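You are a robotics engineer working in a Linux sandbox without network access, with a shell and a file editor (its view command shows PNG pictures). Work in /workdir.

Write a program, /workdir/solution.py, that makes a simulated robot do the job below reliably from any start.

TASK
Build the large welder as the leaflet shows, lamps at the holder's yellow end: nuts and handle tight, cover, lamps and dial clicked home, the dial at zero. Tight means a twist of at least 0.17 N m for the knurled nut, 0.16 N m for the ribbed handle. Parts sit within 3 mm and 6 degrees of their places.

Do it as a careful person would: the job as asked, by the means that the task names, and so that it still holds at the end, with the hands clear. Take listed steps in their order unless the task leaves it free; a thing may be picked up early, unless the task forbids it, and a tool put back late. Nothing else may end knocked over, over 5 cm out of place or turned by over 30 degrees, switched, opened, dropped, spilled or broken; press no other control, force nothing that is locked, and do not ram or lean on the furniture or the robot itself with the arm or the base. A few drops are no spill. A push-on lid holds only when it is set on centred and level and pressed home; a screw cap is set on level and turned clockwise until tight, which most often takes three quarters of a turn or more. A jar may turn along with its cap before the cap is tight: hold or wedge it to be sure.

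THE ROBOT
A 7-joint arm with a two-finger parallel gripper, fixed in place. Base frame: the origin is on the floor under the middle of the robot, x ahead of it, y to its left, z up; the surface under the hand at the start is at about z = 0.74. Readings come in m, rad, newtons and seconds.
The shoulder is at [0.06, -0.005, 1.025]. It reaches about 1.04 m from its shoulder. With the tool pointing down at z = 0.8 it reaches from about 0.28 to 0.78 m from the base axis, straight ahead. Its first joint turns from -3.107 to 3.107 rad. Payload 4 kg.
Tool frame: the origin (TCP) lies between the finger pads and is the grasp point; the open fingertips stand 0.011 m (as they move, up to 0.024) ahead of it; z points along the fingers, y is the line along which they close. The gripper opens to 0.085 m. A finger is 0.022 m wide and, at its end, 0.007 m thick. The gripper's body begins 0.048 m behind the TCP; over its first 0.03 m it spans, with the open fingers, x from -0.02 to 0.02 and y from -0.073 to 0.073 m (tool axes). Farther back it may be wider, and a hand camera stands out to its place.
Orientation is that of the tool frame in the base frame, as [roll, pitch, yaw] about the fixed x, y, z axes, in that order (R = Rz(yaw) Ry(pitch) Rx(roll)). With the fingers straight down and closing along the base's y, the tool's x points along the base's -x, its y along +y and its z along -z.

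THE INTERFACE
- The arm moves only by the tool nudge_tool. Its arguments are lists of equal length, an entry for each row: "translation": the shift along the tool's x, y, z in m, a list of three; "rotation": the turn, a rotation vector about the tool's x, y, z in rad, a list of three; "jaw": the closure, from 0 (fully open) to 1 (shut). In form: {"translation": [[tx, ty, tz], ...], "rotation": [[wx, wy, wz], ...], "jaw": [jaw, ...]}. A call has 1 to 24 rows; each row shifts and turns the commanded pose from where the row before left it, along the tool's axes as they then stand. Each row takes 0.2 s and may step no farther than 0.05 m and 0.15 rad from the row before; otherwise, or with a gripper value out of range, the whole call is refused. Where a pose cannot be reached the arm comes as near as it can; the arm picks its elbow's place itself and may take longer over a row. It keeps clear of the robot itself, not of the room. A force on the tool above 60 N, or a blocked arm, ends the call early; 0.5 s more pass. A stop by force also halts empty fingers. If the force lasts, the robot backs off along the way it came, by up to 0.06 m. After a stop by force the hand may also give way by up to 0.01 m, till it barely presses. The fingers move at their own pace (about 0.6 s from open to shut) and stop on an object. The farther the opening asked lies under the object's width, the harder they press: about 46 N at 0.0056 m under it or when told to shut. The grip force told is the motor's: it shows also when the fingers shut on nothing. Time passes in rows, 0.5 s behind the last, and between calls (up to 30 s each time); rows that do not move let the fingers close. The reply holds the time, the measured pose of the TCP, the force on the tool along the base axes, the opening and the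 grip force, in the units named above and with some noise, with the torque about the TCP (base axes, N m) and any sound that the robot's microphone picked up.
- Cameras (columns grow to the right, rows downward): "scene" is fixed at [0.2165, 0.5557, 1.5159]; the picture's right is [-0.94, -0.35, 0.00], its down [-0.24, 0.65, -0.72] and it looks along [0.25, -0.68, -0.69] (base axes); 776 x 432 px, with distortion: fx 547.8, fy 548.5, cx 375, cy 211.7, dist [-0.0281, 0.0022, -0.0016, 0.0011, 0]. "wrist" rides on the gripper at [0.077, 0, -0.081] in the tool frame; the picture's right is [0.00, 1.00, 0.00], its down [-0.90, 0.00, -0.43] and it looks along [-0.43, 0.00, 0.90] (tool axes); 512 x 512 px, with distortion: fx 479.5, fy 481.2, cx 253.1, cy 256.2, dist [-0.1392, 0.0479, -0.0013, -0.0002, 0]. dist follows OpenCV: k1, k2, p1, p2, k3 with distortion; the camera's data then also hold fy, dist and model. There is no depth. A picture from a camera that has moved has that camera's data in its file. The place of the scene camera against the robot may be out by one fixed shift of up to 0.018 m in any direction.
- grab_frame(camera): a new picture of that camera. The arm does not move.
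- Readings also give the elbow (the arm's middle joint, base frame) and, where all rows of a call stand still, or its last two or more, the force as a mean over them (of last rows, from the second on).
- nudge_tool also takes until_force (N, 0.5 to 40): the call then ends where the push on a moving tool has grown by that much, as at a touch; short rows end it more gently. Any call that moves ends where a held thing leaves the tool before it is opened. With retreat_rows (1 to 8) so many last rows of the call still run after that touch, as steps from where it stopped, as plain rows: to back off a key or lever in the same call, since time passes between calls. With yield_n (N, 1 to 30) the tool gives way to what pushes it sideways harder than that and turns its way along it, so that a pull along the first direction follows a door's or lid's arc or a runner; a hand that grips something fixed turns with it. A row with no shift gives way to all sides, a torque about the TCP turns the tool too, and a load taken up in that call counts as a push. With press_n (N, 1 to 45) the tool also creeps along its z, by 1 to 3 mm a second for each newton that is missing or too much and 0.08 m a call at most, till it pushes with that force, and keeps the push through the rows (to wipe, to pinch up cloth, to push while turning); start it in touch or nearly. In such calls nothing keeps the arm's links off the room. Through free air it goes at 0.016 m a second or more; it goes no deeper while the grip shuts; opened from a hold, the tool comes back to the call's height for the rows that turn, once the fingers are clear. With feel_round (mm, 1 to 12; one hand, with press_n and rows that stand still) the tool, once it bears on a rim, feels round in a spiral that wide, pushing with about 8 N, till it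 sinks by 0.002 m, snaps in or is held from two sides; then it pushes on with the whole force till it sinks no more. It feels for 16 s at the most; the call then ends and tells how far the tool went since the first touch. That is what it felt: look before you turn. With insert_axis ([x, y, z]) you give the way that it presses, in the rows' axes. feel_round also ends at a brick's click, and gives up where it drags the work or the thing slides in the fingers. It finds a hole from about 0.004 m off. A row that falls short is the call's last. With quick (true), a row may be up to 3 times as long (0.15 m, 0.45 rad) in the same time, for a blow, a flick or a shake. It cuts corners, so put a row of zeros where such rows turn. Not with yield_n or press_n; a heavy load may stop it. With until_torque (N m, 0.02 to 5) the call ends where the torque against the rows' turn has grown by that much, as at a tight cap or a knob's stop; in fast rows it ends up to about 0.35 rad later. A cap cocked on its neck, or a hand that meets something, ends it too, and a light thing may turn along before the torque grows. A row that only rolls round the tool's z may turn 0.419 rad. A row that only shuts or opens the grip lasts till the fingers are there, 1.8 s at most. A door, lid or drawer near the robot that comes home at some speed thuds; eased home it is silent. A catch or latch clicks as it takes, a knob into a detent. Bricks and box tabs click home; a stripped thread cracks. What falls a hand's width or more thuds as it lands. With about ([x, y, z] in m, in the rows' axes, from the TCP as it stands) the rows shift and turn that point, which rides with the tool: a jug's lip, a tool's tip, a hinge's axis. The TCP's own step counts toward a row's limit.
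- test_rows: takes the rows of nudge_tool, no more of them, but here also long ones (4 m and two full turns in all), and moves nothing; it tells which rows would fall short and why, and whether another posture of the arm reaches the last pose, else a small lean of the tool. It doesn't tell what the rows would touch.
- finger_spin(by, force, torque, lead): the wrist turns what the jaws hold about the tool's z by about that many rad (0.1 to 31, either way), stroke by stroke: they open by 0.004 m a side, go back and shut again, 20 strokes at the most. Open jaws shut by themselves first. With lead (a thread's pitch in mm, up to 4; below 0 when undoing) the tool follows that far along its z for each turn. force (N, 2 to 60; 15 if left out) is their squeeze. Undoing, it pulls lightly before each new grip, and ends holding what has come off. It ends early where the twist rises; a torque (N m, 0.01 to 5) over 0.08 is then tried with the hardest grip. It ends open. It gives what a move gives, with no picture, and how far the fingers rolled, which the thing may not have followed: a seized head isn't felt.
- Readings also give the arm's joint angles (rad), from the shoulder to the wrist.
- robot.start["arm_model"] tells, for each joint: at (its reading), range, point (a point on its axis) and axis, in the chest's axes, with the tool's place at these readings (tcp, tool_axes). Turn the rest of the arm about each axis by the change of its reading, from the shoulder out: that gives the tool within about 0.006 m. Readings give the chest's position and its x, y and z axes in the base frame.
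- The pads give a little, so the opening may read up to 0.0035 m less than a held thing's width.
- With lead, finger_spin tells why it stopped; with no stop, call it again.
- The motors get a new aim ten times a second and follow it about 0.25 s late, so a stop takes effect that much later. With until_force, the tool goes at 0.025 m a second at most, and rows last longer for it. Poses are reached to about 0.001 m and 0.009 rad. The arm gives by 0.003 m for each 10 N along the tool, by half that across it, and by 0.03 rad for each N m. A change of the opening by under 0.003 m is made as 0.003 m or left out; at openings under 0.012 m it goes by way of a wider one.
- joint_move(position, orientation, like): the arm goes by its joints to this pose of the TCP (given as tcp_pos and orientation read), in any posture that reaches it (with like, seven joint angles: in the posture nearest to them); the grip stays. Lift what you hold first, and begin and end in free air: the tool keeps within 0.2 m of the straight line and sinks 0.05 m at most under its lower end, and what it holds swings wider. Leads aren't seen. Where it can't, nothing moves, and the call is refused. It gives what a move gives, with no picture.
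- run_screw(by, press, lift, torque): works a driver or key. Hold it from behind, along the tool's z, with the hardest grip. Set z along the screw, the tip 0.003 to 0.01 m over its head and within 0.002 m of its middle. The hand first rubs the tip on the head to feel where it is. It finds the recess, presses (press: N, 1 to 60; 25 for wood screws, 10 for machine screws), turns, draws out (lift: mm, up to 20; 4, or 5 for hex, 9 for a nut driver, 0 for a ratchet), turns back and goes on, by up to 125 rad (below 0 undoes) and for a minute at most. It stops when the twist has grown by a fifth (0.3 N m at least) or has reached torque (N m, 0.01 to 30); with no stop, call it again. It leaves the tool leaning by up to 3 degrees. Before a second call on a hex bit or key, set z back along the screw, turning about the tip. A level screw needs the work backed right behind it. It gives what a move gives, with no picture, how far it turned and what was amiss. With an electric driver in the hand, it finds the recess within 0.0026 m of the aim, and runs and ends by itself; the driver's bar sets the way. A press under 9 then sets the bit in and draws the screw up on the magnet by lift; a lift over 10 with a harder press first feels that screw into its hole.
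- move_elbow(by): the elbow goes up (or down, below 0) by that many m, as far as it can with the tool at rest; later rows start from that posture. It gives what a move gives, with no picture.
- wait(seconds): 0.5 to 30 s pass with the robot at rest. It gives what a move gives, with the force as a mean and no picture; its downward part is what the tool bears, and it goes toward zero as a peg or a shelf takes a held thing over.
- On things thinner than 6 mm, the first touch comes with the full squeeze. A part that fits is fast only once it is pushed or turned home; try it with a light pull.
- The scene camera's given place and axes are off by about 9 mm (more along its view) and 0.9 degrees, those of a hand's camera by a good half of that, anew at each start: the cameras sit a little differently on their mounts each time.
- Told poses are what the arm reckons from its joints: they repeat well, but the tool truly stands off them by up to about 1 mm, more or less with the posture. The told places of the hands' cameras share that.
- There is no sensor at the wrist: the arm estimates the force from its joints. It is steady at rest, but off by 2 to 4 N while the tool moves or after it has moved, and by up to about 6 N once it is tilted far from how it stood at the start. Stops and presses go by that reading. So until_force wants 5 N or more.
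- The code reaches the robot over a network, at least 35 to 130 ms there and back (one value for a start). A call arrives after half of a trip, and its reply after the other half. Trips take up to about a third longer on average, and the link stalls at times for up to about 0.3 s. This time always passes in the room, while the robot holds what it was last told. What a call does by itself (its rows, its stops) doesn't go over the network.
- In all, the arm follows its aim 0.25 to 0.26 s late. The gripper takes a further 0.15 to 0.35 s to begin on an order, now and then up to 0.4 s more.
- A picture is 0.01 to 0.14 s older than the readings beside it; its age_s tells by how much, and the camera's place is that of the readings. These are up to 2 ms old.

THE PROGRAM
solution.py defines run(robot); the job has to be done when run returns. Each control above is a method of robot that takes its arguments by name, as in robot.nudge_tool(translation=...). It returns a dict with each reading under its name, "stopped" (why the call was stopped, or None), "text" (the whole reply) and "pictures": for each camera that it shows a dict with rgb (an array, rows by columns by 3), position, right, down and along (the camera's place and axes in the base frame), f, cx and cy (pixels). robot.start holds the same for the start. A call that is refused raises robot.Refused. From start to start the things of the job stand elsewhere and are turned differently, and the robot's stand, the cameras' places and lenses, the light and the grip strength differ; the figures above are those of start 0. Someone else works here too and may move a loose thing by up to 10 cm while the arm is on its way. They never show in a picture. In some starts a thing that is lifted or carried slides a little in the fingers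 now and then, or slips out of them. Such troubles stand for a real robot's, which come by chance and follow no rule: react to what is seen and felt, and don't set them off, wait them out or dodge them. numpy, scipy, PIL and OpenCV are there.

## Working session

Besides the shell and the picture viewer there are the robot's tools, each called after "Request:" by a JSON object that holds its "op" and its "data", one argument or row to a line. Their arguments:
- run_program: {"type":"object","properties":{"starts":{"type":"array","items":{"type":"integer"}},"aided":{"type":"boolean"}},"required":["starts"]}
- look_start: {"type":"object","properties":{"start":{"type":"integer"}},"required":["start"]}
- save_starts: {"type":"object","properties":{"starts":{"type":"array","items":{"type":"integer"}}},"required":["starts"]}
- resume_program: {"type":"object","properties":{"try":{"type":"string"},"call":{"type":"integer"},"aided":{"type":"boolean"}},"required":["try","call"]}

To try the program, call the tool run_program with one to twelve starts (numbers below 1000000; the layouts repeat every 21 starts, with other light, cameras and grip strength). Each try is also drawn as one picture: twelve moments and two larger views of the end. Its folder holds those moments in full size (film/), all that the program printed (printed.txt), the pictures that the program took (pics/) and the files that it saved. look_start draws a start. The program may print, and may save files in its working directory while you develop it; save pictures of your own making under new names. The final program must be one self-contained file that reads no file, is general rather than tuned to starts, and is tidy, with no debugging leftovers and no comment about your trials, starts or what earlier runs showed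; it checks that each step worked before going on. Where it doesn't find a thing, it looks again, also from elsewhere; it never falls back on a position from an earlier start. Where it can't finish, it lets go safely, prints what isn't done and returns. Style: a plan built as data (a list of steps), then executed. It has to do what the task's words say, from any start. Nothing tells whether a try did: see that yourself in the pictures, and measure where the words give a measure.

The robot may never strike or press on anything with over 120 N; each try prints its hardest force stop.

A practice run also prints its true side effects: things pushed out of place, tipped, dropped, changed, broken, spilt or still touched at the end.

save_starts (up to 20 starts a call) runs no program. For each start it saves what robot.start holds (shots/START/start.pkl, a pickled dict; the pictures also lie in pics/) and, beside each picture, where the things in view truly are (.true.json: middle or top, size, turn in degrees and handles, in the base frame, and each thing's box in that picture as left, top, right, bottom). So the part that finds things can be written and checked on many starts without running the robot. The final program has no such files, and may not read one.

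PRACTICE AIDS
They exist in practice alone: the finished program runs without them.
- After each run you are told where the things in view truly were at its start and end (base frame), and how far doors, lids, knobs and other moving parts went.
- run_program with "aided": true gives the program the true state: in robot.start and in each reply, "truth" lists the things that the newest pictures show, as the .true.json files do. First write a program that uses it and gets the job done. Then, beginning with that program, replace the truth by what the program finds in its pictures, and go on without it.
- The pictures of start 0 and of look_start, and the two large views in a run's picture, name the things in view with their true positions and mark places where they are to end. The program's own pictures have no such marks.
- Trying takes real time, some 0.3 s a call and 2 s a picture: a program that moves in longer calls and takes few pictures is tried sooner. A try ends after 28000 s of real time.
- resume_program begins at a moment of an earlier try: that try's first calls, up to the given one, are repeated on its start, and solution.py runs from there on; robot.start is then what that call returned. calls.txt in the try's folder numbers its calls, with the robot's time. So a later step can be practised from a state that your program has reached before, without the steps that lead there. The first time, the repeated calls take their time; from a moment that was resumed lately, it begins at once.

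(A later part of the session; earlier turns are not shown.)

```bash
cd /workdir && wc -l src/*.py && cat src/p4_bench.py
```

```text
  360 src/p1_geo.py
  436 src/p2_see.py
  382 src/p3_arm.py
  266 src/p4_bench.py
  505 src/p5_job.py
 1949 total


# ---------------------------------------------------------------- knowing the bench

WORK_LOW, WORK_HIGH = np.array([-0.3, -0.54, 0]), np.array([0.37, 0.54, 0])  # about the holder
SURE_SCORE, GOOD_SCORE = 0.42, 0.5

# Other people's work stands beyond both ends of the work area; the hand keeps above it. In the holder's frame.
NEXT_DOOR = (Kind("next door", Shape(box(-850, -482, -100, 240, 0, 42, BENCH))),
             Kind("next door", Shape(box(630, 900, -100, 300, 0, 120, BENCH))))


def blue_spot(picture):
    """Where the largest blue patch of a picture lies on the bench, or None."""
    red, green, blue = picture["rgb"].astype(float).transpose(2, 0, 1)
    mask = (blue > 1.8 * red) & (blue > 1.5 * green) & (blue > 30)
    _, _, stats, middles = cv2.connectedComponentsWithStats(np.uint8(mask))
    camera = camera_pose(picture)
    for index in np.argsort(-stats[1:, 4]) + 1:
        ray = camera[:3, :3] @ inv(lens_of(picture)[0]) @ np.r_[middles[index], 1]
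        depth = (TABLE + 0.02 - camera[2, 3]) / ray[2]
        point = camera[:3, 3] + depth * ray
        if stats[index, 4] * (depth / picture["f"]) ** 2 > 0.002 and 0.3 < norm(point[:2]) < 0.85 and point[0] > 0.3:
            return point
    return None


class Bench:
    """The things on the bench as they are known, and the looking that keeps them known."""

    def __init__(self, arm):
        self.arm, self.things, self.bounds, self.load, self.latest = arm, [], [], None, None
        self.mount, self.offset, self.tone = np.eye(4), np.zeros(3), None

    def others(self, *left_out):
        return [thing for thing in self.things if thing not in left_out]

    def obstacles(self, *left_out):
        return self.others(*left_out) + self.bounds

    def around(self, thing):
        """The things that may hide part of this one, the one in the hand included."""
        held = [Thing(self.load.kind, self.arm.tool @ self.load.pose)] if self.load else []
        return beside(thing, self.things) + held

    def unload(self, at, score):
        """Notes that the thing in the hand has left it."""
        self.latest, self.load = Thing(self.load.kind, at, score), None
        self.things.append(self.latest)

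    def way_to(self, goal):
        arm = self.arm
        return route(arm.aim, arm.joints, goal, max(arm.width, arm.opening), self.obstacles(), self.load)

    def go(self, goal, rest=2):
        """Takes the hand to the goal by a clear way, and the arm out of a cramped posture."""
        arm = self.arm
        for _ in range(3):
            if arm.cramped:
                arm.unwind()
            rows = self.way_to(goal)
            if rows is None:
                raise Trouble("there is no clear way for the hand")
            arrived = arm.follow(rows + [goal] * rest)
            if arm.stopped or not arm.cramped:
                break
        if not arrived:
            raise Trouble("the hand was stopped on its way")
        if rest > 1:
            arm.come_to_rest()

    def photograph(self):
        picture = self.arm.robot.grab_frame(camera="wrist")["pictures"]["wrist"]
        return picture, self.arm.tool, min(OPEN, self.arm.width)

    def develop(self, picture, _, width):
        tool = pose(-self.offset) @ camera_pose(picture) @ inv(CAMERA)
        view = View(picture, tool, width, self.tone, self.mount)
        record(self, picture, view)  #DEV
        return view

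    def snap(self):
        return self.develop(*self.photograph())

    def viewpoint(self, target, yaw, tilt, distance, unlike=()):
        """A free pose near the wished one that shows the target, from another side than unlike."""
        blockers = [thing for thing in self.things if 0.012 < thing.distance([target])[0] < 0.2]
        options = grid((0, 0.5, -0.5, 1.1, -1.1, 1.8, -1.8), np.arange(-0.8, 0.95, 0.1), (1, 1.2, 1.45, 1.8))
        sights = np.array([turn((yaw + aside) * Z)[:3, :3] @ turn(lean * Y)[:3, 2] for aside, lean, _ in options])
        costs = abs(options - (0, tilt, 1)) @ (0.9, 1, 1)
        for view in unlike:
            costs += 8 * np.maximum(0, 0.5 - norm(sights + view.pose[:3, 2], axis=1))
        for aside, lean, scale in options[np.argsort(costs)]:
            tool = gazing(target, yaw + aside, lean, distance * scale)
            if joints_for(tool) is None:
                continue
            camera, hand = tool @ CAMERA, hand_at(tool, self.arm.opening)
            hidden = any(thing.cast(camera[:3, 3], camera[None, :3, 2])[0][0] < distance * scale - 0.02 for thing in blockers)
            free = not hidden and clearance(hand, self.things, min(0.025, headroom(hand))) >= 0.025
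            if free and (self.arm.cramped or self.way_to(tool) is not None):
                return tool
        raise Trouble("there is no place to look from")

    def look(self, target, yaw, distance, tilts=(-0.05, 0.55)):
        views = []
        for tilt in tilts:
            self.go(self.viewpoint(target, yaw, tilt, distance, views))
            views.append(self.snap())
        return views

    def sweep(self, middle):
        """Photographs the whole work area from above, row by row."""
        shots = []
        for row, x in enumerate((0.24, 0.03, -0.18)):
            for y in np.linspace(-0.47, 0.47, 6)[::(-1) ** row]:
                target = np.array([middle[0] + x, middle[1] + y, TABLE])
                out = target - SHOULDER
                tilt = np.clip(1.6 * (0.6 - norm(out[:2])), -0.5, 0.3)
                self.go(within_reach(gazing(target, heading(out), tilt, 0.4 / np.cos(tilt))), rest=1)
                shots.append(self.photograph())
        return shots

    def find_holder(self):
        """Roughly where the holder is: from the scene camera, or else from the hand."""
        robot = self.arm.robot
        middle = blue_spot(robot.grab_frame(camera="scene")["pictures"]["scene"])
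        for side in (0, -0.6, 0.6):
            if middle is None:
                self.go(gazing(0.55 * outward(side) + TABLE * Z, side, 0.1, 0.45))
                middle = blue_spot(self.photograph()[0])
        if middle is None:
            raise Trouble("the holder isn't to be seen")
        return middle

    def survey(self):
        """Calibrates the hand camera on the holder and finds all the things."""
        middle = self.find_holder()
        shots = self.sweep(middle)
        for yaw, tilt in ((1.6, 0.5), (0.0, 0.6), (0.0, 0.0), (-1.6, 0.5)):
            self.go(within_reach(gazing(middle, yaw, tilt, 0.28)), rest=3)
            shots.append(self.photograph())
        self.tone = bench_tone(shots[-2][0]["rgb"])
        self.offset = np.median([(camera_pose(picture) @ inv(CAMERA) - tool)[:3, 3] for picture, tool, _ in shots], axis=0)
        views = [self.develop(*shot) for shot in shots]
        guesses = scan(HOLDER, *resting(HOLDER), views[-4:], middle - 0.08, middle + 0.08, 1)
        if not guesses:
            raise Trouble("the holder isn't where it seemed to be")
        holder = max(variants(guesses[0]), key=lambda option: colour_score(option, views[-4:]))
        self.mount, self.holder = calibrate(holder, best_views(holder, views, 9))
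        lift = (TABLE - self.holder.pose[2, 3]) * Z
        self.arm.lift, self.offset = lift, self.offset - lift
        self.arm.aim, self.holder.pose = pose(lift) @ self.arm.aim, pose(lift) @ self.holder.pose
        views = [self.develop(*shot) for shot in shots]
        log("holder", desc(rate(self.holder, views[-4:])), "mount", off(self.mount, np.eye(4)), self.offset * 1000, "lift", lift[2] * 1000)  #DEV
        self.things, self.bounds = [self.holder], [Thing(kind, self.holder.pose, loose=False) for kind in NEXT_DOOR]
        self.take_stock(views)

    def sightings(self, thing, views):
        """The views in which nothing hides the top of the thing."""
        top = thing.centre + 0.9 * (place(thing.pose, thing.shape.corners)[:, 2].max() - thing.centre[2]) * Z
        return [view for view in views if view.shows(top[None])[0]
                and all(other.cast(view.eye, (top - view.eye)[None])[0][0] > 1 for other in self.others(thing))]

    def take_stock(self, views):
        """Finds the things that aren't known, or are no longer in their places, in pictures of the whole work area."""
        for thing in self.things:
            clear = self.sightings(thing, views)
            if thing.loose and clear and settle(thing, clear, beside(thing, self.things)).score < LEAST_SCORE:
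                thing.score = 0
        self.things = [thing for thing in self.things if thing.score or not thing.loose]
        for view, thing in itertools.product(views, self.things):
            view.explain(thing)
        area = self.holder.centre + WORK_LOW, self.holder.centre + WORK_HIGH
        rounds = [(group, False, GOOD_SCORE) for group in GROUPS] + [(sum(GROUPS, ()), True, LEAST_SCORE)]
        for group, fallen, least in rounds:
            wanted = [kind for kind in group for _ in range(kind.count - sum(thing.kind is kind for thing in self.things))]
            found = search(wanted, views, *area, self.things, fallen, least)
            stands = [Thing(STAND, thing.pose @ inv(turn(np.radians(LEAFLET.rests[0]) * Y)))
                      for thing in found if thing.kind is LEAFLET]
            for view, stand in itertools.product(views, stands):
                view.explain(stand)
            self.things += found + stands
        for thing in self.things:
            thing.loose &= bool(thing.kind.hold)
            self.ground(thing)
        log("stock", "; ".join(desc(thing) for thing in self.things))  #DEV

    def ground(self, thing):
        """Sets a loose thing down on what lies under its middle, unless that is the work."""
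        if thing.loose:
            origin = thing.centre + (headroom([thing]) + TABLE + 0.008 - thing.centre[2]) * Z
            drops = [other.cast(origin, -Z[None])[0][0] for other in beside(thing, self.things, 0.0)]
            floor = origin[2] - min([drop for drop in drops if drop > 0] + [origin[2] - TABLE])
            rise = floor - TABLE - headroom([thing])
            if abs(rise) < 0.006 and floor < TABLE + 0.04:
                thing.pose = raised(thing.pose, rise)

    def refresh(self, views, part, reach):
        """Brings a part and the loose things within reach of it up to date. One that isn't found gets score 0."""
        middle, options = part.centre, {}
        near = [thing for thing in self.things if thing.distance([middle])[0] < reach + 0.15]
        for thing in near:
            if thing is part or thing.loose and thing.distance([middle])[0] < reach and self.sightings(thing, views) == views:
                seen = settle(thing, views, beside(thing, self.things))
                log("  seen", desc(seen), off(seen.pose, thing.pose), np.array([100 * rate(fit(v, views), views).score for v in variants(seen)]) if 1 < len(variants(seen)) < 5 else "")  #DEV
                if thing is part or seen.score < GOOD_SCORE:
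                    options[thing] = seen
                else:
                    self.adopt(thing, seen)
        for view, thing in itertools.product(views, near):
            if thing not in options:
                view.explain(thing)
        doubtful = not part.score or any(seen.score < GOOD_SCORE for seen in options.values())
        reach = reach + 0.1 if doubtful else 0.015
        found = search([thing.kind for thing in options], views, middle - reach, middle + reach,
                       self.others(*options), True, SURE_SCORE, options.values())
        for thing in options:
            same = [seen for seen in found if seen.kind is thing.kind]
            seen = min(same, key=lambda seen: norm(seen.centre - thing.centre), default=Thing(thing.kind, thing.pose))
            found = [other for other in found if other is not seen]
            apart(seen.pose, options[thing].pose)[0] > 0.002 and log("  SOUGHT", desc(seen))  #DEV
            self.adopt(thing, seen)

    def adopt(self, thing, seen):
        """Takes over a measured pose; where a thing's ends look alike, they are taken to be as they were."""
        if thing.kind.ends == 2 and thing.pose[:3, 2] @ seen.pose[:3, 2] < -0.5:
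            seen.turn_over()
        thing.pose, thing.score = seen.pose, seen.score
        self.ground(thing)

    def locate(self, part, yaw):
        """Measures a part from close by, looking farther round where it isn't in its place."""
        close = 0.15 + 1.2 * part.shape.radius
        for _ in range(5):
            before, distance = part.centre, close if part.score else 0.36
            try:
                views = self.look(before, yaw, distance)
            except Trouble:
                part.score = 0
                raise
            self.refresh(views, part, 0.06 if part.score else 0.14)
            if part.score and distance == close and norm(part.centre - before) < 0.04:
                return True
            if not part.score and distance != close:
                break
        return False

    def choose(self, kind):
        """The loose part of this kind to take next. While any is missing, the whole bench is searched first."""
        def parts():
            return [thing for thing in self.things if thing.kind is kind and thing.loose]

        if not parts() or any(thing.loose and not thing.score for thing in self.things):
            self.take_stock([self.develop(*shot) for shot in self.sweep(self.holder.centre)])
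        if not parts():
            raise Trouble(f"no {kind.name} is to be seen")
        return max(parts(), key=lambda part: (part is self.latest, part.score > SURE_SCORE,
                                              clearance([part], self.others(part), 0.05)))

    def free_spot(self, part):
        """A place on the bench, well within reach, with room round it."""
        spots = self.holder.centre * (1, 1, 0) + grid(np.arange(-0.22, 0.1, 0.02), np.arange(-0.36, 0.29, 0.02), [0])
        room = np.min([thing.distance(spots + (TABLE + 0.01) * Z) for thing in self.others(part)], axis=0)
        merit = (np.minimum(room, 0.07 + part.shape.radius) - 0.3 * abs(norm(spots, axis=1) - 0.52)
                 - 0.03 * norm(spots - part.centre, axis=1))
        return spots[np.argmax(merit)]
```

```bash
cd /workdir && cat src/p5_job.py
```

```text
# ---------------------------------------------------------------- the job

@dataclass
class Step:
    """A part goes to its seat, given in mm in the frame of a thing fitted before it (but centred
    on axis, if that names one), and is guided over the last stroke mm. One that is then clicked
    home, or screwed to a twist in N m with the hand sinking by lead mm a turn, first stands about
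    proud mm above its seat."""
    name: str
    kind: Kind
    base: str
    seat: tuple
    stroke: float
    proud: float = 0.0
    click: bool = False
    twist: float = 0.0
    lead: float = 0.0
    axis: str = ""


PLAN = [
    Step("plate", PLATE, "holder", (0, 0, 8), 28),
    Step("probe", PROBE, "plate", (0, 0, 38), 32),
    Step("first heater", HEATER, "plate", (-27, 0, 22), 48),
    Step("second heater", HEATER, "plate", (27, 0, 22), 48),
    Step("first ceramic spacer", CERAMIC, "plate", (-STUD, 0, 70), 60),
    Step("second ceramic spacer", CERAMIC, "plate", (STUD, 0, 70), 60),
    Step("heat shield", SHIELD, "plate", (0, 0, 81), 36),
    Step("first short spacer", SPACER, "plate", (-STUD, 0, 96), 34),
    Step("second short spacer", SPACER, "plate", (STUD, 0, 96), 34),
    Step("flange", FLANGE, "plate", (0, 0, 110), 20),
    Step("first nut", NUT, "plate", (-STUD, 0, 118), 12, proud=6, twist=0.17, lead=0.15),
    Step("second nut", NUT, "plate", (STUD, 0, 118), 12, proud=6, twist=0.17, lead=0.15),
    Step("thermostat", THERMOSTAT, "flange", (-26.9, 0, 8.5), 4),
    Step("cooler", COOLER, "flange", (17, 0, 8.5), 4),
    Step("cover", COVER, "flange", (0, 0, 8), 38, proud=1.5, click=True),
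    Step("dial", DIAL, "cover", (-26.9, 0, 28), 11, proud=1.5, click=True, axis="thermostat"),
    Step("white lamp", WHITE_LAMP, "cover", (-59, -14, 18.9), 9.1, proud=1.5, click=True),
    Step("red lamp", RED_LAMP, "cover", (-59, 14, 18.9), 9.1, proud=1.5, click=True),
    Step("handle", HANDLE, "cover", (24, 0, 28), 12, proud=6, twist=0.16, lead=1.5),
]
BASES = {name for step in PLAN for name in (step.base, step.axis)}
LATE_AND_SMALL = NUT, THERMOSTAT, COOLER, DIAL, WHITE_LAMP, RED_LAMP
TWIST_MARGIN, STROKE = 1.45, 2.6


class Hand:
    """Takes things, carries them and puts them down."""

    def __init__(self, arm, bench):
        self.arm, self.bench, self.cleared = arm, bench, []
        self.grip, self.skew = None, np.eye(4)

    def plan(self, part, source, goals, stroke=0.03, most_lean=60):
        """A way to carry the part from source to one of the goals; None if there is none or something lies on it."""
        others, lifted = self.bench.obstacles(part), Thing(part.kind, raised(source, 0.008))
        if any(other.loose and gap(lifted, other, 0.001) < -0.003 for other in others):
            return None
        return plan_carry(Thing(part.kind, source), goals, others, self.arm.aim, stroke, most_lean)

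    def grasp(self, part, tool, grip):
        """Checks once more that the part is there, and grips it."""
        arm, bench = self.arm, self.bench
        arm.opening = grip.opening
        bench.go(backed(tool, 0.045))
        view, others = bench.snap(), bench.around(part)
        seen = rate(fit(part, [view], None, others), [view], others)
        log("  last %.2f e%.2f" % (seen.score / part.score, edge_score(seen, [view], others)), off(seen.pose, part.pose), "lean %.0f" % lean_of(tool))  #DEV
        there = seen.score > 0.6 * part.score or edge_score(seen, [view], others) > 0.5
        if not there or apart(seen.pose, part.pose)[0] > 0.004:
            raise Trouble(f"the {part.kind.name} has moved")
        tool = between(part.pose, seen.pose, 0.6) @ inv(part.pose) @ tool
        arm.move(backed(tool, 0.025), 0.01)
        if not any(arm.move(tool, 0.004, rest=1, until_force=9) for _ in range(2)):
            arm.move(backed(tool, 0.045))
            raise Trouble(f"something is in the way of the {part.kind.name}")
        self.grip = grip
        arm.set_jaws(0)
        log("  gripped %.1f/%.1f %.0fN" % (arm.width * 1000, grip.width * 1000, arm.reading["gripper_force"]), off(arm.tool, tool))  #DEV
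        if grip.rough and arm.width > 0.006:
            grip.width = arm.width
        if not -0.004 < arm.width - grip.width < 0.003:
            self.let_go()
            raise Trouble(f"the {part.kind.name} isn't gripped as planned")
        bench.things.remove(part)
        bench.load = Thing(part.kind, pose((inv(arm.tool) @ tool)[:3, 3] * (1, 0, 1)) @ inv(grip.tool))
        self.learn_load(bench.snap())

    def lift(self):
        above = raised(self.arm.aim, 0.03)
        if not self.arm.move(above, 0.006):
            self.expect_load()
            if not self.arm.move(above, 0.006):
                raise Trouble(f"the {self.bench.load.kind.name} doesn't come up")

    def in_hand(self, view):
        """The held part as it should look, and the fingers that hide some of it."""
        load = self.bench.load
        return Thing(load.kind, view.tool @ self.skew @ load.pose), [Thing(jaws(round(view.width, 3), BULK), view.tool)]

    def learn_load(self, view):
        """Measures the part just gripped. One picture tells its distance poorly, so by how
        much it seems nearer or farther than it is, is kept apart as skew."""
        load, tool, self.skew = self.bench.load, view.tool, np.eye(4)
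        held, fingers = self.in_hand(view)
        ways = np.zeros((3, 6))
        ways[0, :3], ways[1, :3] = 0.0003 * tool[:3, 0], 0.0001 * tool[:3, 1]
        ways[2, 3:] = 0.1 * held.pose[:3, 2] * (load.kind is DIAL)
        placed = fit(held, [view], ways, fingers)
        seen = fit(placed, [view], 0.015 * np.r_[placed.centre - view.eye, 0, 0, 0][None], fingers)
        load.pose, load.score = inv(tool) @ placed.pose, edge_score(seen, [view], fingers)
        self.skew = inv(tool) @ seen.pose @ inv(load.pose)
        log("  hand", off(load.pose, inv(tool) @ held.pose), "skew", self.skew[:3, 3] * 1000, "e %.2f" % load.score)  #DEV

    def study_load(self, view):
        """Measures how far the part has slid between the fingers; that is mostly up or down."""
        load, tool = self.bench.load, view.tool
        held, fingers = self.in_hand(view)
        ways = np.zeros((4, 6))
        ways[0, :3], ways[1, :3], ways[2, :3], ways[3, 3:] = tool[:3, 0], tool[:3, 1], Z, tool[:3, 1]
        seen = fit(held, [view], ways[:3] * [[0.00008], [0.0001], [0.0008]], fingers)
        score = edge_score(seen, [view], fingers)
        log("  hand", off(inv(tool) @ seen.pose, inv(tool) @ held.pose).split("|")[0], "e %.2f" % score)  #DEV
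        if not self.grip.rough and (score < 0.85 * load.score or norm(seen.centre - held.centre) > 0.0012):
            guesses = [Thing(load.kind, twisted(held.pose, np.array([x, 0, z, pitch]) @ ways, tool[:3, 3]))
                       for x, z, pitch in grid((0, -0.003, 0.003), (0, -0.004), (0, -0.12, 0.12))]
            options = [fit(guess, [view], ways * [[0.001], [0.0001], [0.003], [0.08]], fingers) for guess in guesses]
            best = max(options, key=lambda option: edge_score(option, [view], fingers) - 8 * norm(option.centre - held.centre))
            log("  SLID?", off(inv(tool) @ best.pose, inv(tool) @ held.pose), "e %.2f was %.2f" % (edge_score(best, [view], fingers), load.score))  #DEV
            if edge_score(best, [view], fingers) > score + 0.04:
                seen, score = best, edge_score(best, [view], fingers)
        load.pose, load.score = inv(tool @ self.skew) @ seen.pose, score

    def aim_for(self, goal):
        """The tool's pose that brings the held part to the goal."""
        load = self.bench.load
        if load.kind.same == 0:
            goal = goal @ turn(heading((inv(goal) @ self.arm.aim @ load.pose)[:, 0]) * Z)
        return goal @ inv(load.pose)

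    def lower(self, target, beyond):
        """Goes down to beyond the target or till something bears; gives the height left."""
        arm, short = self.arm, np.inf
        for _ in range(3):
            before = short
            through = arm.move(raised(target, -beyond), 0.002, rest=1, until_force=8)
            self.expect_load()
            short = arm.tool[2, 3] - target[2, 3]
            if through or short < 0.0015 or short > before - 0.001:
                break
        log("  down %.1f" % (short * 1000), off(arm.tool, target), arm.force)  #DEV
        return short

    def holds(self):
        return self.arm.width > self.grip.width - 0.005 and "left the tool" not in self.arm.stopped

    def expect_load(self):
        if not self.holds():
            raise Trouble(f"the {self.bench.load.kind.name} slipped out of the fingers")

    def let_go(self):
        """Opens the fingers and draws them back; a held part stays where it is."""
        arm, bench = self.arm, self.bench
        if bench.load:
            bench.unload(arm.tool @ bench.load.pose, SURE_SCORE)
        arm.set_jaws(self.grip.opening)
        arm.move(backed(arm.aim, 0.045), 0.008, rest=1)
        arm.come_to_rest()
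        return bench.latest

    def set_down(self, goal):
        bench = self.bench
        bench.go(raised(goal, 0.02) @ inv(bench.load.pose))
        self.study_load(bench.snap())
        target = self.aim_for(goal)
        self.arm.move(raised(target, 0.007), 0.005)
        self.lower(target, 0.0015)
        bench.ground(self.let_go())

    def stage(self, part, will_do):
        """Moves a part to a free place, in a pose that will do or in one that leads there."""
        kind, spot = part.kind, pose(self.bench.free_spot(part))
        rests = [T @ rest for rest in resting(kind, part.fallen) if rest[2, 2] > -0.5 for T in spun(spot, 12)]
        rests = [rest for rest in rests if not part.lies_at(rest)]
        for _ in range(3):
            suits = [bool(will_do(raised(rest, -0.0004))) for rest in rests]
            goals = [T for rest in itertools.compress(rests, suits) for T in spun(rest, 1 if kind.same else 2)]
            rests = [rest for rest, good in zip(rests, suits) if not good]
            if not goals:
                break
            plan = self.plan(part, part.pose, goals)
            if plan:
                self.shift(part, *plan)
                return True
            will_do = partial(self.plan, part, goals=goals)
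        return False

    def stage_roughly(self, part):
        """Moves a part to a free place as it lies, closing on it from whatever side has room."""
        body = lump(part)
        goals = spun(pose(self.bench.free_spot(part) + TABLE * Z), 12)
        plan = body.kind.hold[2] < 75 and plan_carry(body, goals, self.bench.obstacles(part), self.arm.aim)
        if plan:
            tool, grip, goal = plan
            rough = Grip(inv(part.pose) @ tool, grip.width, grip.opening, True)
            self.shift(part, tool, rough, goal @ grip.tool @ inv(rough.tool))
        return bool(plan)

    def rake(self, part):
        """Pushes a part on the bench a little way toward a free place."""
        arm, bench = self.arm, self.bench
        spot = bench.free_spot(part)
        plan = headroom([part]) < 0.004 and norm((spot - part.centre)[:2]) > 0.07 and plan_rake(part, spot, bench.obstacles(part))
        if plan:
            start, shift = plan
            log("  RAKE", desc(part), shift * 1000, "lean %.0f" % lean_of(start))  #DEV
            arm.opening = 0
            bench.go(raised(start, 0.06))
            if arm.move(start, 0.005, rest=1, until_force=8):
                arm.move(pose(shift) @ start, 0.005, rest=2, until_force=15)
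                part.pose = pose((arm.aim - start)[:3, 3] * (0.9, 0.9, 0)) @ part.pose
            arm.move(pose(0.06 * Z - 0.1 * shift) @ arm.aim, 0.01, rest=2)
            arm.come_to_rest()
        return bool(plan)

    def shift(self, part, tool, grip, goal):
        log("  STAGE", desc(Thing(part.kind, goal)), "ROUGH" * grip.rough)  #DEV
        self.grasp(part, tool, grip)
        self.lift()
        self.set_down(goal)

    def free_up(self, part, will_do):
        """Does something about a part that can't be fitted from where it is."""
        bench = self.bench
        if self.stage(part, will_do):
            return
        for other in sorted(beside(part, bench.things, 0.04), key=lambda other: gap(part, other, 0.05)):
            movable = other.loose and other not in self.cleared
            if movable and bench.locate(other, heading(other.centre - SHOULDER)) and self.stage(other, np.any):
                self.cleared.append(bench.latest)
                return
        if not self.stage_roughly(part) and not self.rake(part):
            raise Trouble(f"the {part.kind.name} can't be gripped where it is")

    def put_aside(self):
        """Sets the held part down at a free place, turning it as little as may be."""
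        load = self.bench.load
        held = Thing(load.kind, self.arm.aim @ load.pose)
        spot = pose(self.bench.free_spot(held))
        rests = [T @ S for rest in resting(load.kind, True) for S in spun(rest, 1 if load.kind.same else 24) for T in spun(spot, 12)]
        for rest in sorted(rests, key=lambda rest: apart(rest, held.pose)[1] + 2 * Thing(load.kind, rest).fallen):
            tool = rest @ inv(load.pose)
            if joints_for(tool) is not None and headroom(hand_at(tool, self.grip.width)) > 0:
                return self.set_down(rest)
        raise Trouble(f"the {load.kind.name} can't be set down")

    def recover(self, seat):
        """Gets back to an empty hand, clear of the work, and looks for a part that has slipped out of it."""
        arm, bench = self.arm, self.bench
        lost = bench.load and not self.holds() and Thing(bench.load.kind, arm.tool @ bench.load.pose)
        if lost:
            below = pose(lost.centre * (1, 1, 0)) @ resting(lost.kind)[0]
            bench.unload(seat if norm((lost.pose - seat)[:2, 3]) < 0.006 else below, 0)
            arm.opening = self.grip.opening
        arm.move(within_reach(raised(arm.aim, np.clip(TABLE + 0.32 - arm.aim[2, 3], 0, 0.06))), 0.008, rest=2)
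        arm.come_to_rest()
        if lost:
            arm.call("wait", seconds=2)
            bench.locate(bench.latest, heading(lost.centre - SHOULDER))
        elif bench.load:
            self.put_aside()


class Job:
    """Carries out the steps of the plan."""

    def __init__(self, robot):
        self.arm = Arm(robot)
        self.bench = Bench(self.arm)
        self.hand = Hand(self.arm, self.bench)
        self.fitted = {}

    def prepare(self):
        self.arm.unwind()
        self.bench.survey()
        self.fitted["holder"] = self.bench.holder
        self.persist(self.make_room, self.bench.holder.pose)

    def make_room(self):
        """Moves a part away from the holder's side, where the growing work would bar the hand
        from it; True when there is none left to move."""
        bench, self.arm.opening = self.bench, 0.07
        for part in bench.others():
            if part.kind in LATE_AND_SMALL and gap(part, bench.holder, 0.05) < 0.033:
                if bench.locate(part, heading(part.centre - SHOULDER)) and self.hand.stage(part, np.any):
                    return False
        return True

    def seat(self, step):
        seat = self.fitted[step.base].pose @ pose(np.array(step.seat) * MM)
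        if step.axis:
            seat[:2, 3] = self.fitted[step.axis].pose[:2, 3]
        return seat

    def askew(self, step, at):
        """By what angle a part at this pose is turned from the right way round."""
        return wrap(heading((inv(self.seat(step)) @ at)[:, 0]) * step.kind.same) / max(1, step.kind.same)

    def sits(self, step, part, height):
        """Whether the part is on its seat, the right way round and no more than height above it."""
        error = inv(self.seat(step)) @ part.pose
        return (norm(error[:2, 3]) < 0.0028 and abs(error[2, 3]) < height and error[2, 2] > 0.99
                and abs(self.askew(step, part.pose)) < (0.05 if part.kind is DIAL else 0.09))

    def plan(self, step, part, source):
        """A way to fit the part straight from source, or None. One that has fallen is stood up first."""
        if Thing(part.kind, source).fallen:
            return None
        goals = spun(raised(self.seat(step), step.proud * MM * bool(step.twist)), step.kind.same or 24)
        return self.hand.plan(part, source, goals, step.stroke * MM + 0.01, 0 if step.twist else 60)

    def insert(self, step, goal):
        """Lines the held part up over its seat and lowers it in; gives the height that is left."""
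        arm, bench, hand = self.arm, self.bench, self.hand
        base, stroke = self.fitted[step.base], step.stroke * MM
        seat = inv(base.pose) @ raised(goal, (self.seat(step) - goal)[2, 3])
        enough = (step.proud + min(3, (step.stroke - step.proud) / 2)) * MM
        for _ in range(3):
            bench.go(raised(base.pose @ seat, stroke + 0.015) @ inv(bench.load.pose))
            for height in (0.007, 0.003):
                view, others = bench.snap(), bench.around(base)
                hand.study_load(view)
                fits = [fit(base, [view], share * slide(base), others, blurs)
                        for share, blurs in ((0.01, (1.5, 1, 0.8)), (0.05, (5, 4, 3, 2, 1.5, 1, 0.8)))]
                seen = fits[int(edge_score(fits[1], [view], others) > edge_score(fits[0], [view], others) + 0.03)]
                log("  base", off(seen.pose @ seat, base.pose @ seat), "wide" * (seen is fits[1]), "arm", off(view.tool, arm.aim))  #DEV
                target = hand.aim_for(seen.pose @ seat)
                arm.move(raised(target, stroke + height), 0.004, rest=2)
                arm.come_to_rest()
            short = hand.lower(target, 0.002)
            if short > min(enough, stroke - 0.0035):
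                bench.snap()  #DEV
                arm.push(10, feel_round=2)
                short = arm.tool[2, 3] - target[2, 3]
                log("  FELT", off(arm.tool, target), arm.force, arm.stopped[:50])  #DEV
            bench.snap()  #DEV
            hand.expect_load()
            if short < enough or arm.clicked:
                return short
            arm.move(raised(arm.aim, stroke + 0.01 - short), 0.004, rest=2)
            arm.come_to_rest()
        raise Trouble(f"the {step.name} doesn't go in")

    def screw(self, step):
        """Spins the held part down its thread; True once it bears the twist from a fresh grip, too.
        The strokes keep to the middle of the wrist's range, since the tool strays near its end."""
        arm, start = self.arm, self.arm.tool
        spin = joints_for(start, -0.2)[6]
        wound, stroke = start @ turn((spin - STROKE / 2) * Z), np.clip(spin + STROKE / 2, 0.5, STROKE)
        for _ in range(21):
            arm.call("finger_spin", by=float(stroke), lead=step.lead, torque=TWIST_MARGIN * step.twist, force=20)
            tight, arm.opening, stroke = "torque asked" in arm.stopped, arm.width, STROKE
            log("  spin", arm.reading["fingers rolled"], arm.reading["strokes"], arm.stopped[-25:], (arm.tool - start)[:3, 3] * 1000, np.round(arm.joints[[2, 6]], 2).tolist(), "%.1f" % (arm.width * 1000))  #DEV
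            if tight and arm.reading["fingers rolled"] < 0.5 or arm.stopped and not tight:
                return tight
            arm.move(raised(wound, (arm.aim - wound)[2, 3]), 0.02, rest=2)
        return False

    def set_pointer(self, step, part):
        """Grips the dial where it sits and turns it to zero."""
        arm, plan = self.arm, self.plan(step, part, part.pose)
        if plan is None:
            return part
        self.hand.grasp(part, *plan[:2])
        held = arm.aim @ self.bench.load.pose
        log("  TURN", self.askew(step, held))  #DEV
        arm.move(twisted(arm.aim, np.r_[0, 0, 0, -self.askew(step, held) * Z], held[:3, 3]), 0.003, rest=2, until_torque=0.4)
        log("  turned", arm.stopped, arm.reading["wrist_torque"], self.askew(step, arm.tool @ self.bench.load.pose))  #DEV
        return self.hand.let_go()

    def click(self, step, part):
        """Presses the part with the closed fingertips, harder and harder; True once it has clicked."""
        arm, bench = self.arm, self.bench
        seat = self.seat(step)
        top = place(seat, (0, 0, 0.028 if part.kind is COVER else part.shape.corners[-1, 2]))
        tool = pose(top) @ turn(heading(seat[:3, 1]) * Z) @ FLIP @ pose(-tip_ahead(0) * Z)
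        arm.opening = 0
        bench.go(raised(tool, 0.014))
        arm.move(raised(tool, -0.001), 0.002, until_force=7)
        log("  touch %.1f" % ((arm.tool - tool)[2, 3] * 1000))  #DEV
        for force in (15, 25, 35, 45):
            done = arm.clicked
            arm.push(force, rows=5)
            log("  press %d %.1f" % (force, (arm.tool - tool)[2, 3] * 1000), arm.force, arm.stopped)  #DEV
            if done:
                break
        if not arm.clicked:
            arm.move(raised(arm.aim, -0.003), 0.001)
        arm.move(raised(tool, 0.03), 0.008, rest=2)
        arm.come_to_rest()
        return arm.clicked

    def inspect(self, step, part):
        """Measures the work anew, from the bottom up, and the part on it; True if that is in its place."""
        bench, done = self.bench, [step for step in PLAN if step.name in self.fitted]
        self.arm.opening, part.pose = 0.07, self.seat(step)
        middle = bench.holder.centre * (1, 1, 0) + part.centre * Z
        views = bench.look(middle, heading(bench.holder.pose[:3, 1]), 0.19 + 0.5 * part.shape.corners[-1, 2])
        seats = [inv(self.fitted[earlier.base].pose) @ self.fitted[earlier.name].pose for earlier in done]
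        for earlier, seat in zip(done, seats):
            thing = self.fitted[earlier.name]
            thing.pose = self.fitted[earlier.base].pose @ seat
            if earlier.name in BASES:
                seen = fit(thing, views, 0.05 * slide(thing), bench.around(thing), blurs=(4, 3, 2, 1.5, 1, 0.8, 0.8))
                log("  rebase", earlier.name, off(seen.pose, thing.pose))  #DEV
                thing.pose = seen.pose
        part.pose, others = self.seat(step), bench.around(part)
        seen = settle(part, views, others, rise=0.004)
        log("  check", np.array([100 * seen.score, 100 * edge_score(seen, views, others)]), rel(seen.pose, self.seat(step)))  #DEV
        in_place = edge_score(seen, views, others) > 0.45 and self.sits(step, seen, 0.0027)
        part.pose = fit(part, views, None, others).pose if in_place else seen.pose
        return in_place

    def attempt(self, step):
        """One go at a step; False where it only got the part into a better place."""
        arm, bench, hand = self.arm, self.bench, self.hand
        if abs(arm.joints[2]) > 0.6:
            bench.go(within_reach(raised(arm.aim, max(0, 1.08 - arm.aim[2, 3]))))
            arm.swing(arm.aim)
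        arm.opening = 0.07
        part = bench.choose(step.kind)
        plan = self.plan(step, part, part.pose)
        if not bench.locate(part, heading(plan[0][:3, 0] if plan else part.centre - SHOULDER)):
            raise Trouble(f"the {part.kind.name} isn't to be found")
        seated, slid, firm = arm.clicked or self.sits(step, part, step.proud * MM + 0.002), False, True
        if step.twist or not seated:
            plan = self.plan(step, part, part.pose)
            if plan is None:
                hand.free_up(part, partial(self.plan, step, part))
                return False
            hand.grasp(part, *plan[:2])
            if not seated:
                hand.lift()
                slid = self.insert(step, plan[2]) < 0.7 * step.proud * MM and part.kind is NUT
            firm = not step.twist or not slid and self.screw(step)
            part = hand.let_go()
        elif part.kind is DIAL:
            part = self.set_pointer(step, part)
        if step.click:
            firm = self.click(step, part)
        if not self.inspect(step, part):
            raise Trouble(f"the {step.name} isn't in its place")
        if not firm:
            if part.kind is NUT and (slid or seated):
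                part.turn_over()  # A nut that goes down without taking the thread is upside down.
            raise Trouble(f"the {step.name} isn't fast")
        part.loose, self.fitted[step.name] = False, part
        return True

    def carry_out(self, step):
        self.arm.clicked, self.hand.cleared = False, []
        self.persist(partial(self.attempt, step), self.seat(step))

    def persist(self, attempt, seat):
        """Repeats an attempt till it tells that it is done, getting over troubles on the way."""
        troubles = []
        for _ in range(18):
            try:
                if troubles:
                    self.hand.recover(seat)
                if attempt():
                    return
            except Trouble as trouble:
                log("  TROUBLE", trouble)  #DEV
                troubles.append(str(trouble))
                if troubles.count(troubles[-1]) > 3:
                    break
        raise Trouble(troubles[-1] if troubles else "no way to grip the part was found")

    def withdraw(self):
        """Sets down what is still in the hand and takes the hand up, clear of the work."""
        if self.bench.load and self.hand.holds():
            self.hand.put_aside()
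        self.bench.load = None
        self.bench.go(tool_for([heading(self.arm.aim[:3, 3] - SHOULDER), 0.1, 0, 1.5, 0, PI - 1.6, 0]))


def run(robot):
    job, left = Job(robot), list(PLAN)
    left = _todo or left  #DEV
    try:
        job.prepare()
        while left:
            mark(job, left)  #DEV
            job.carry_out(left[0])
            left.pop(0)
        mark(job, left)  #DEV
    except (Trouble, robot.Refused) as trouble:
        print(f"Stopped: {trouble}. Not done: {', '.join(step.name for step in left)}.")
    try:
        job.withdraw()
    except (Trouble, robot.Refused) as trouble:
        print(f"The hand stays where it is: {trouble}.")
```

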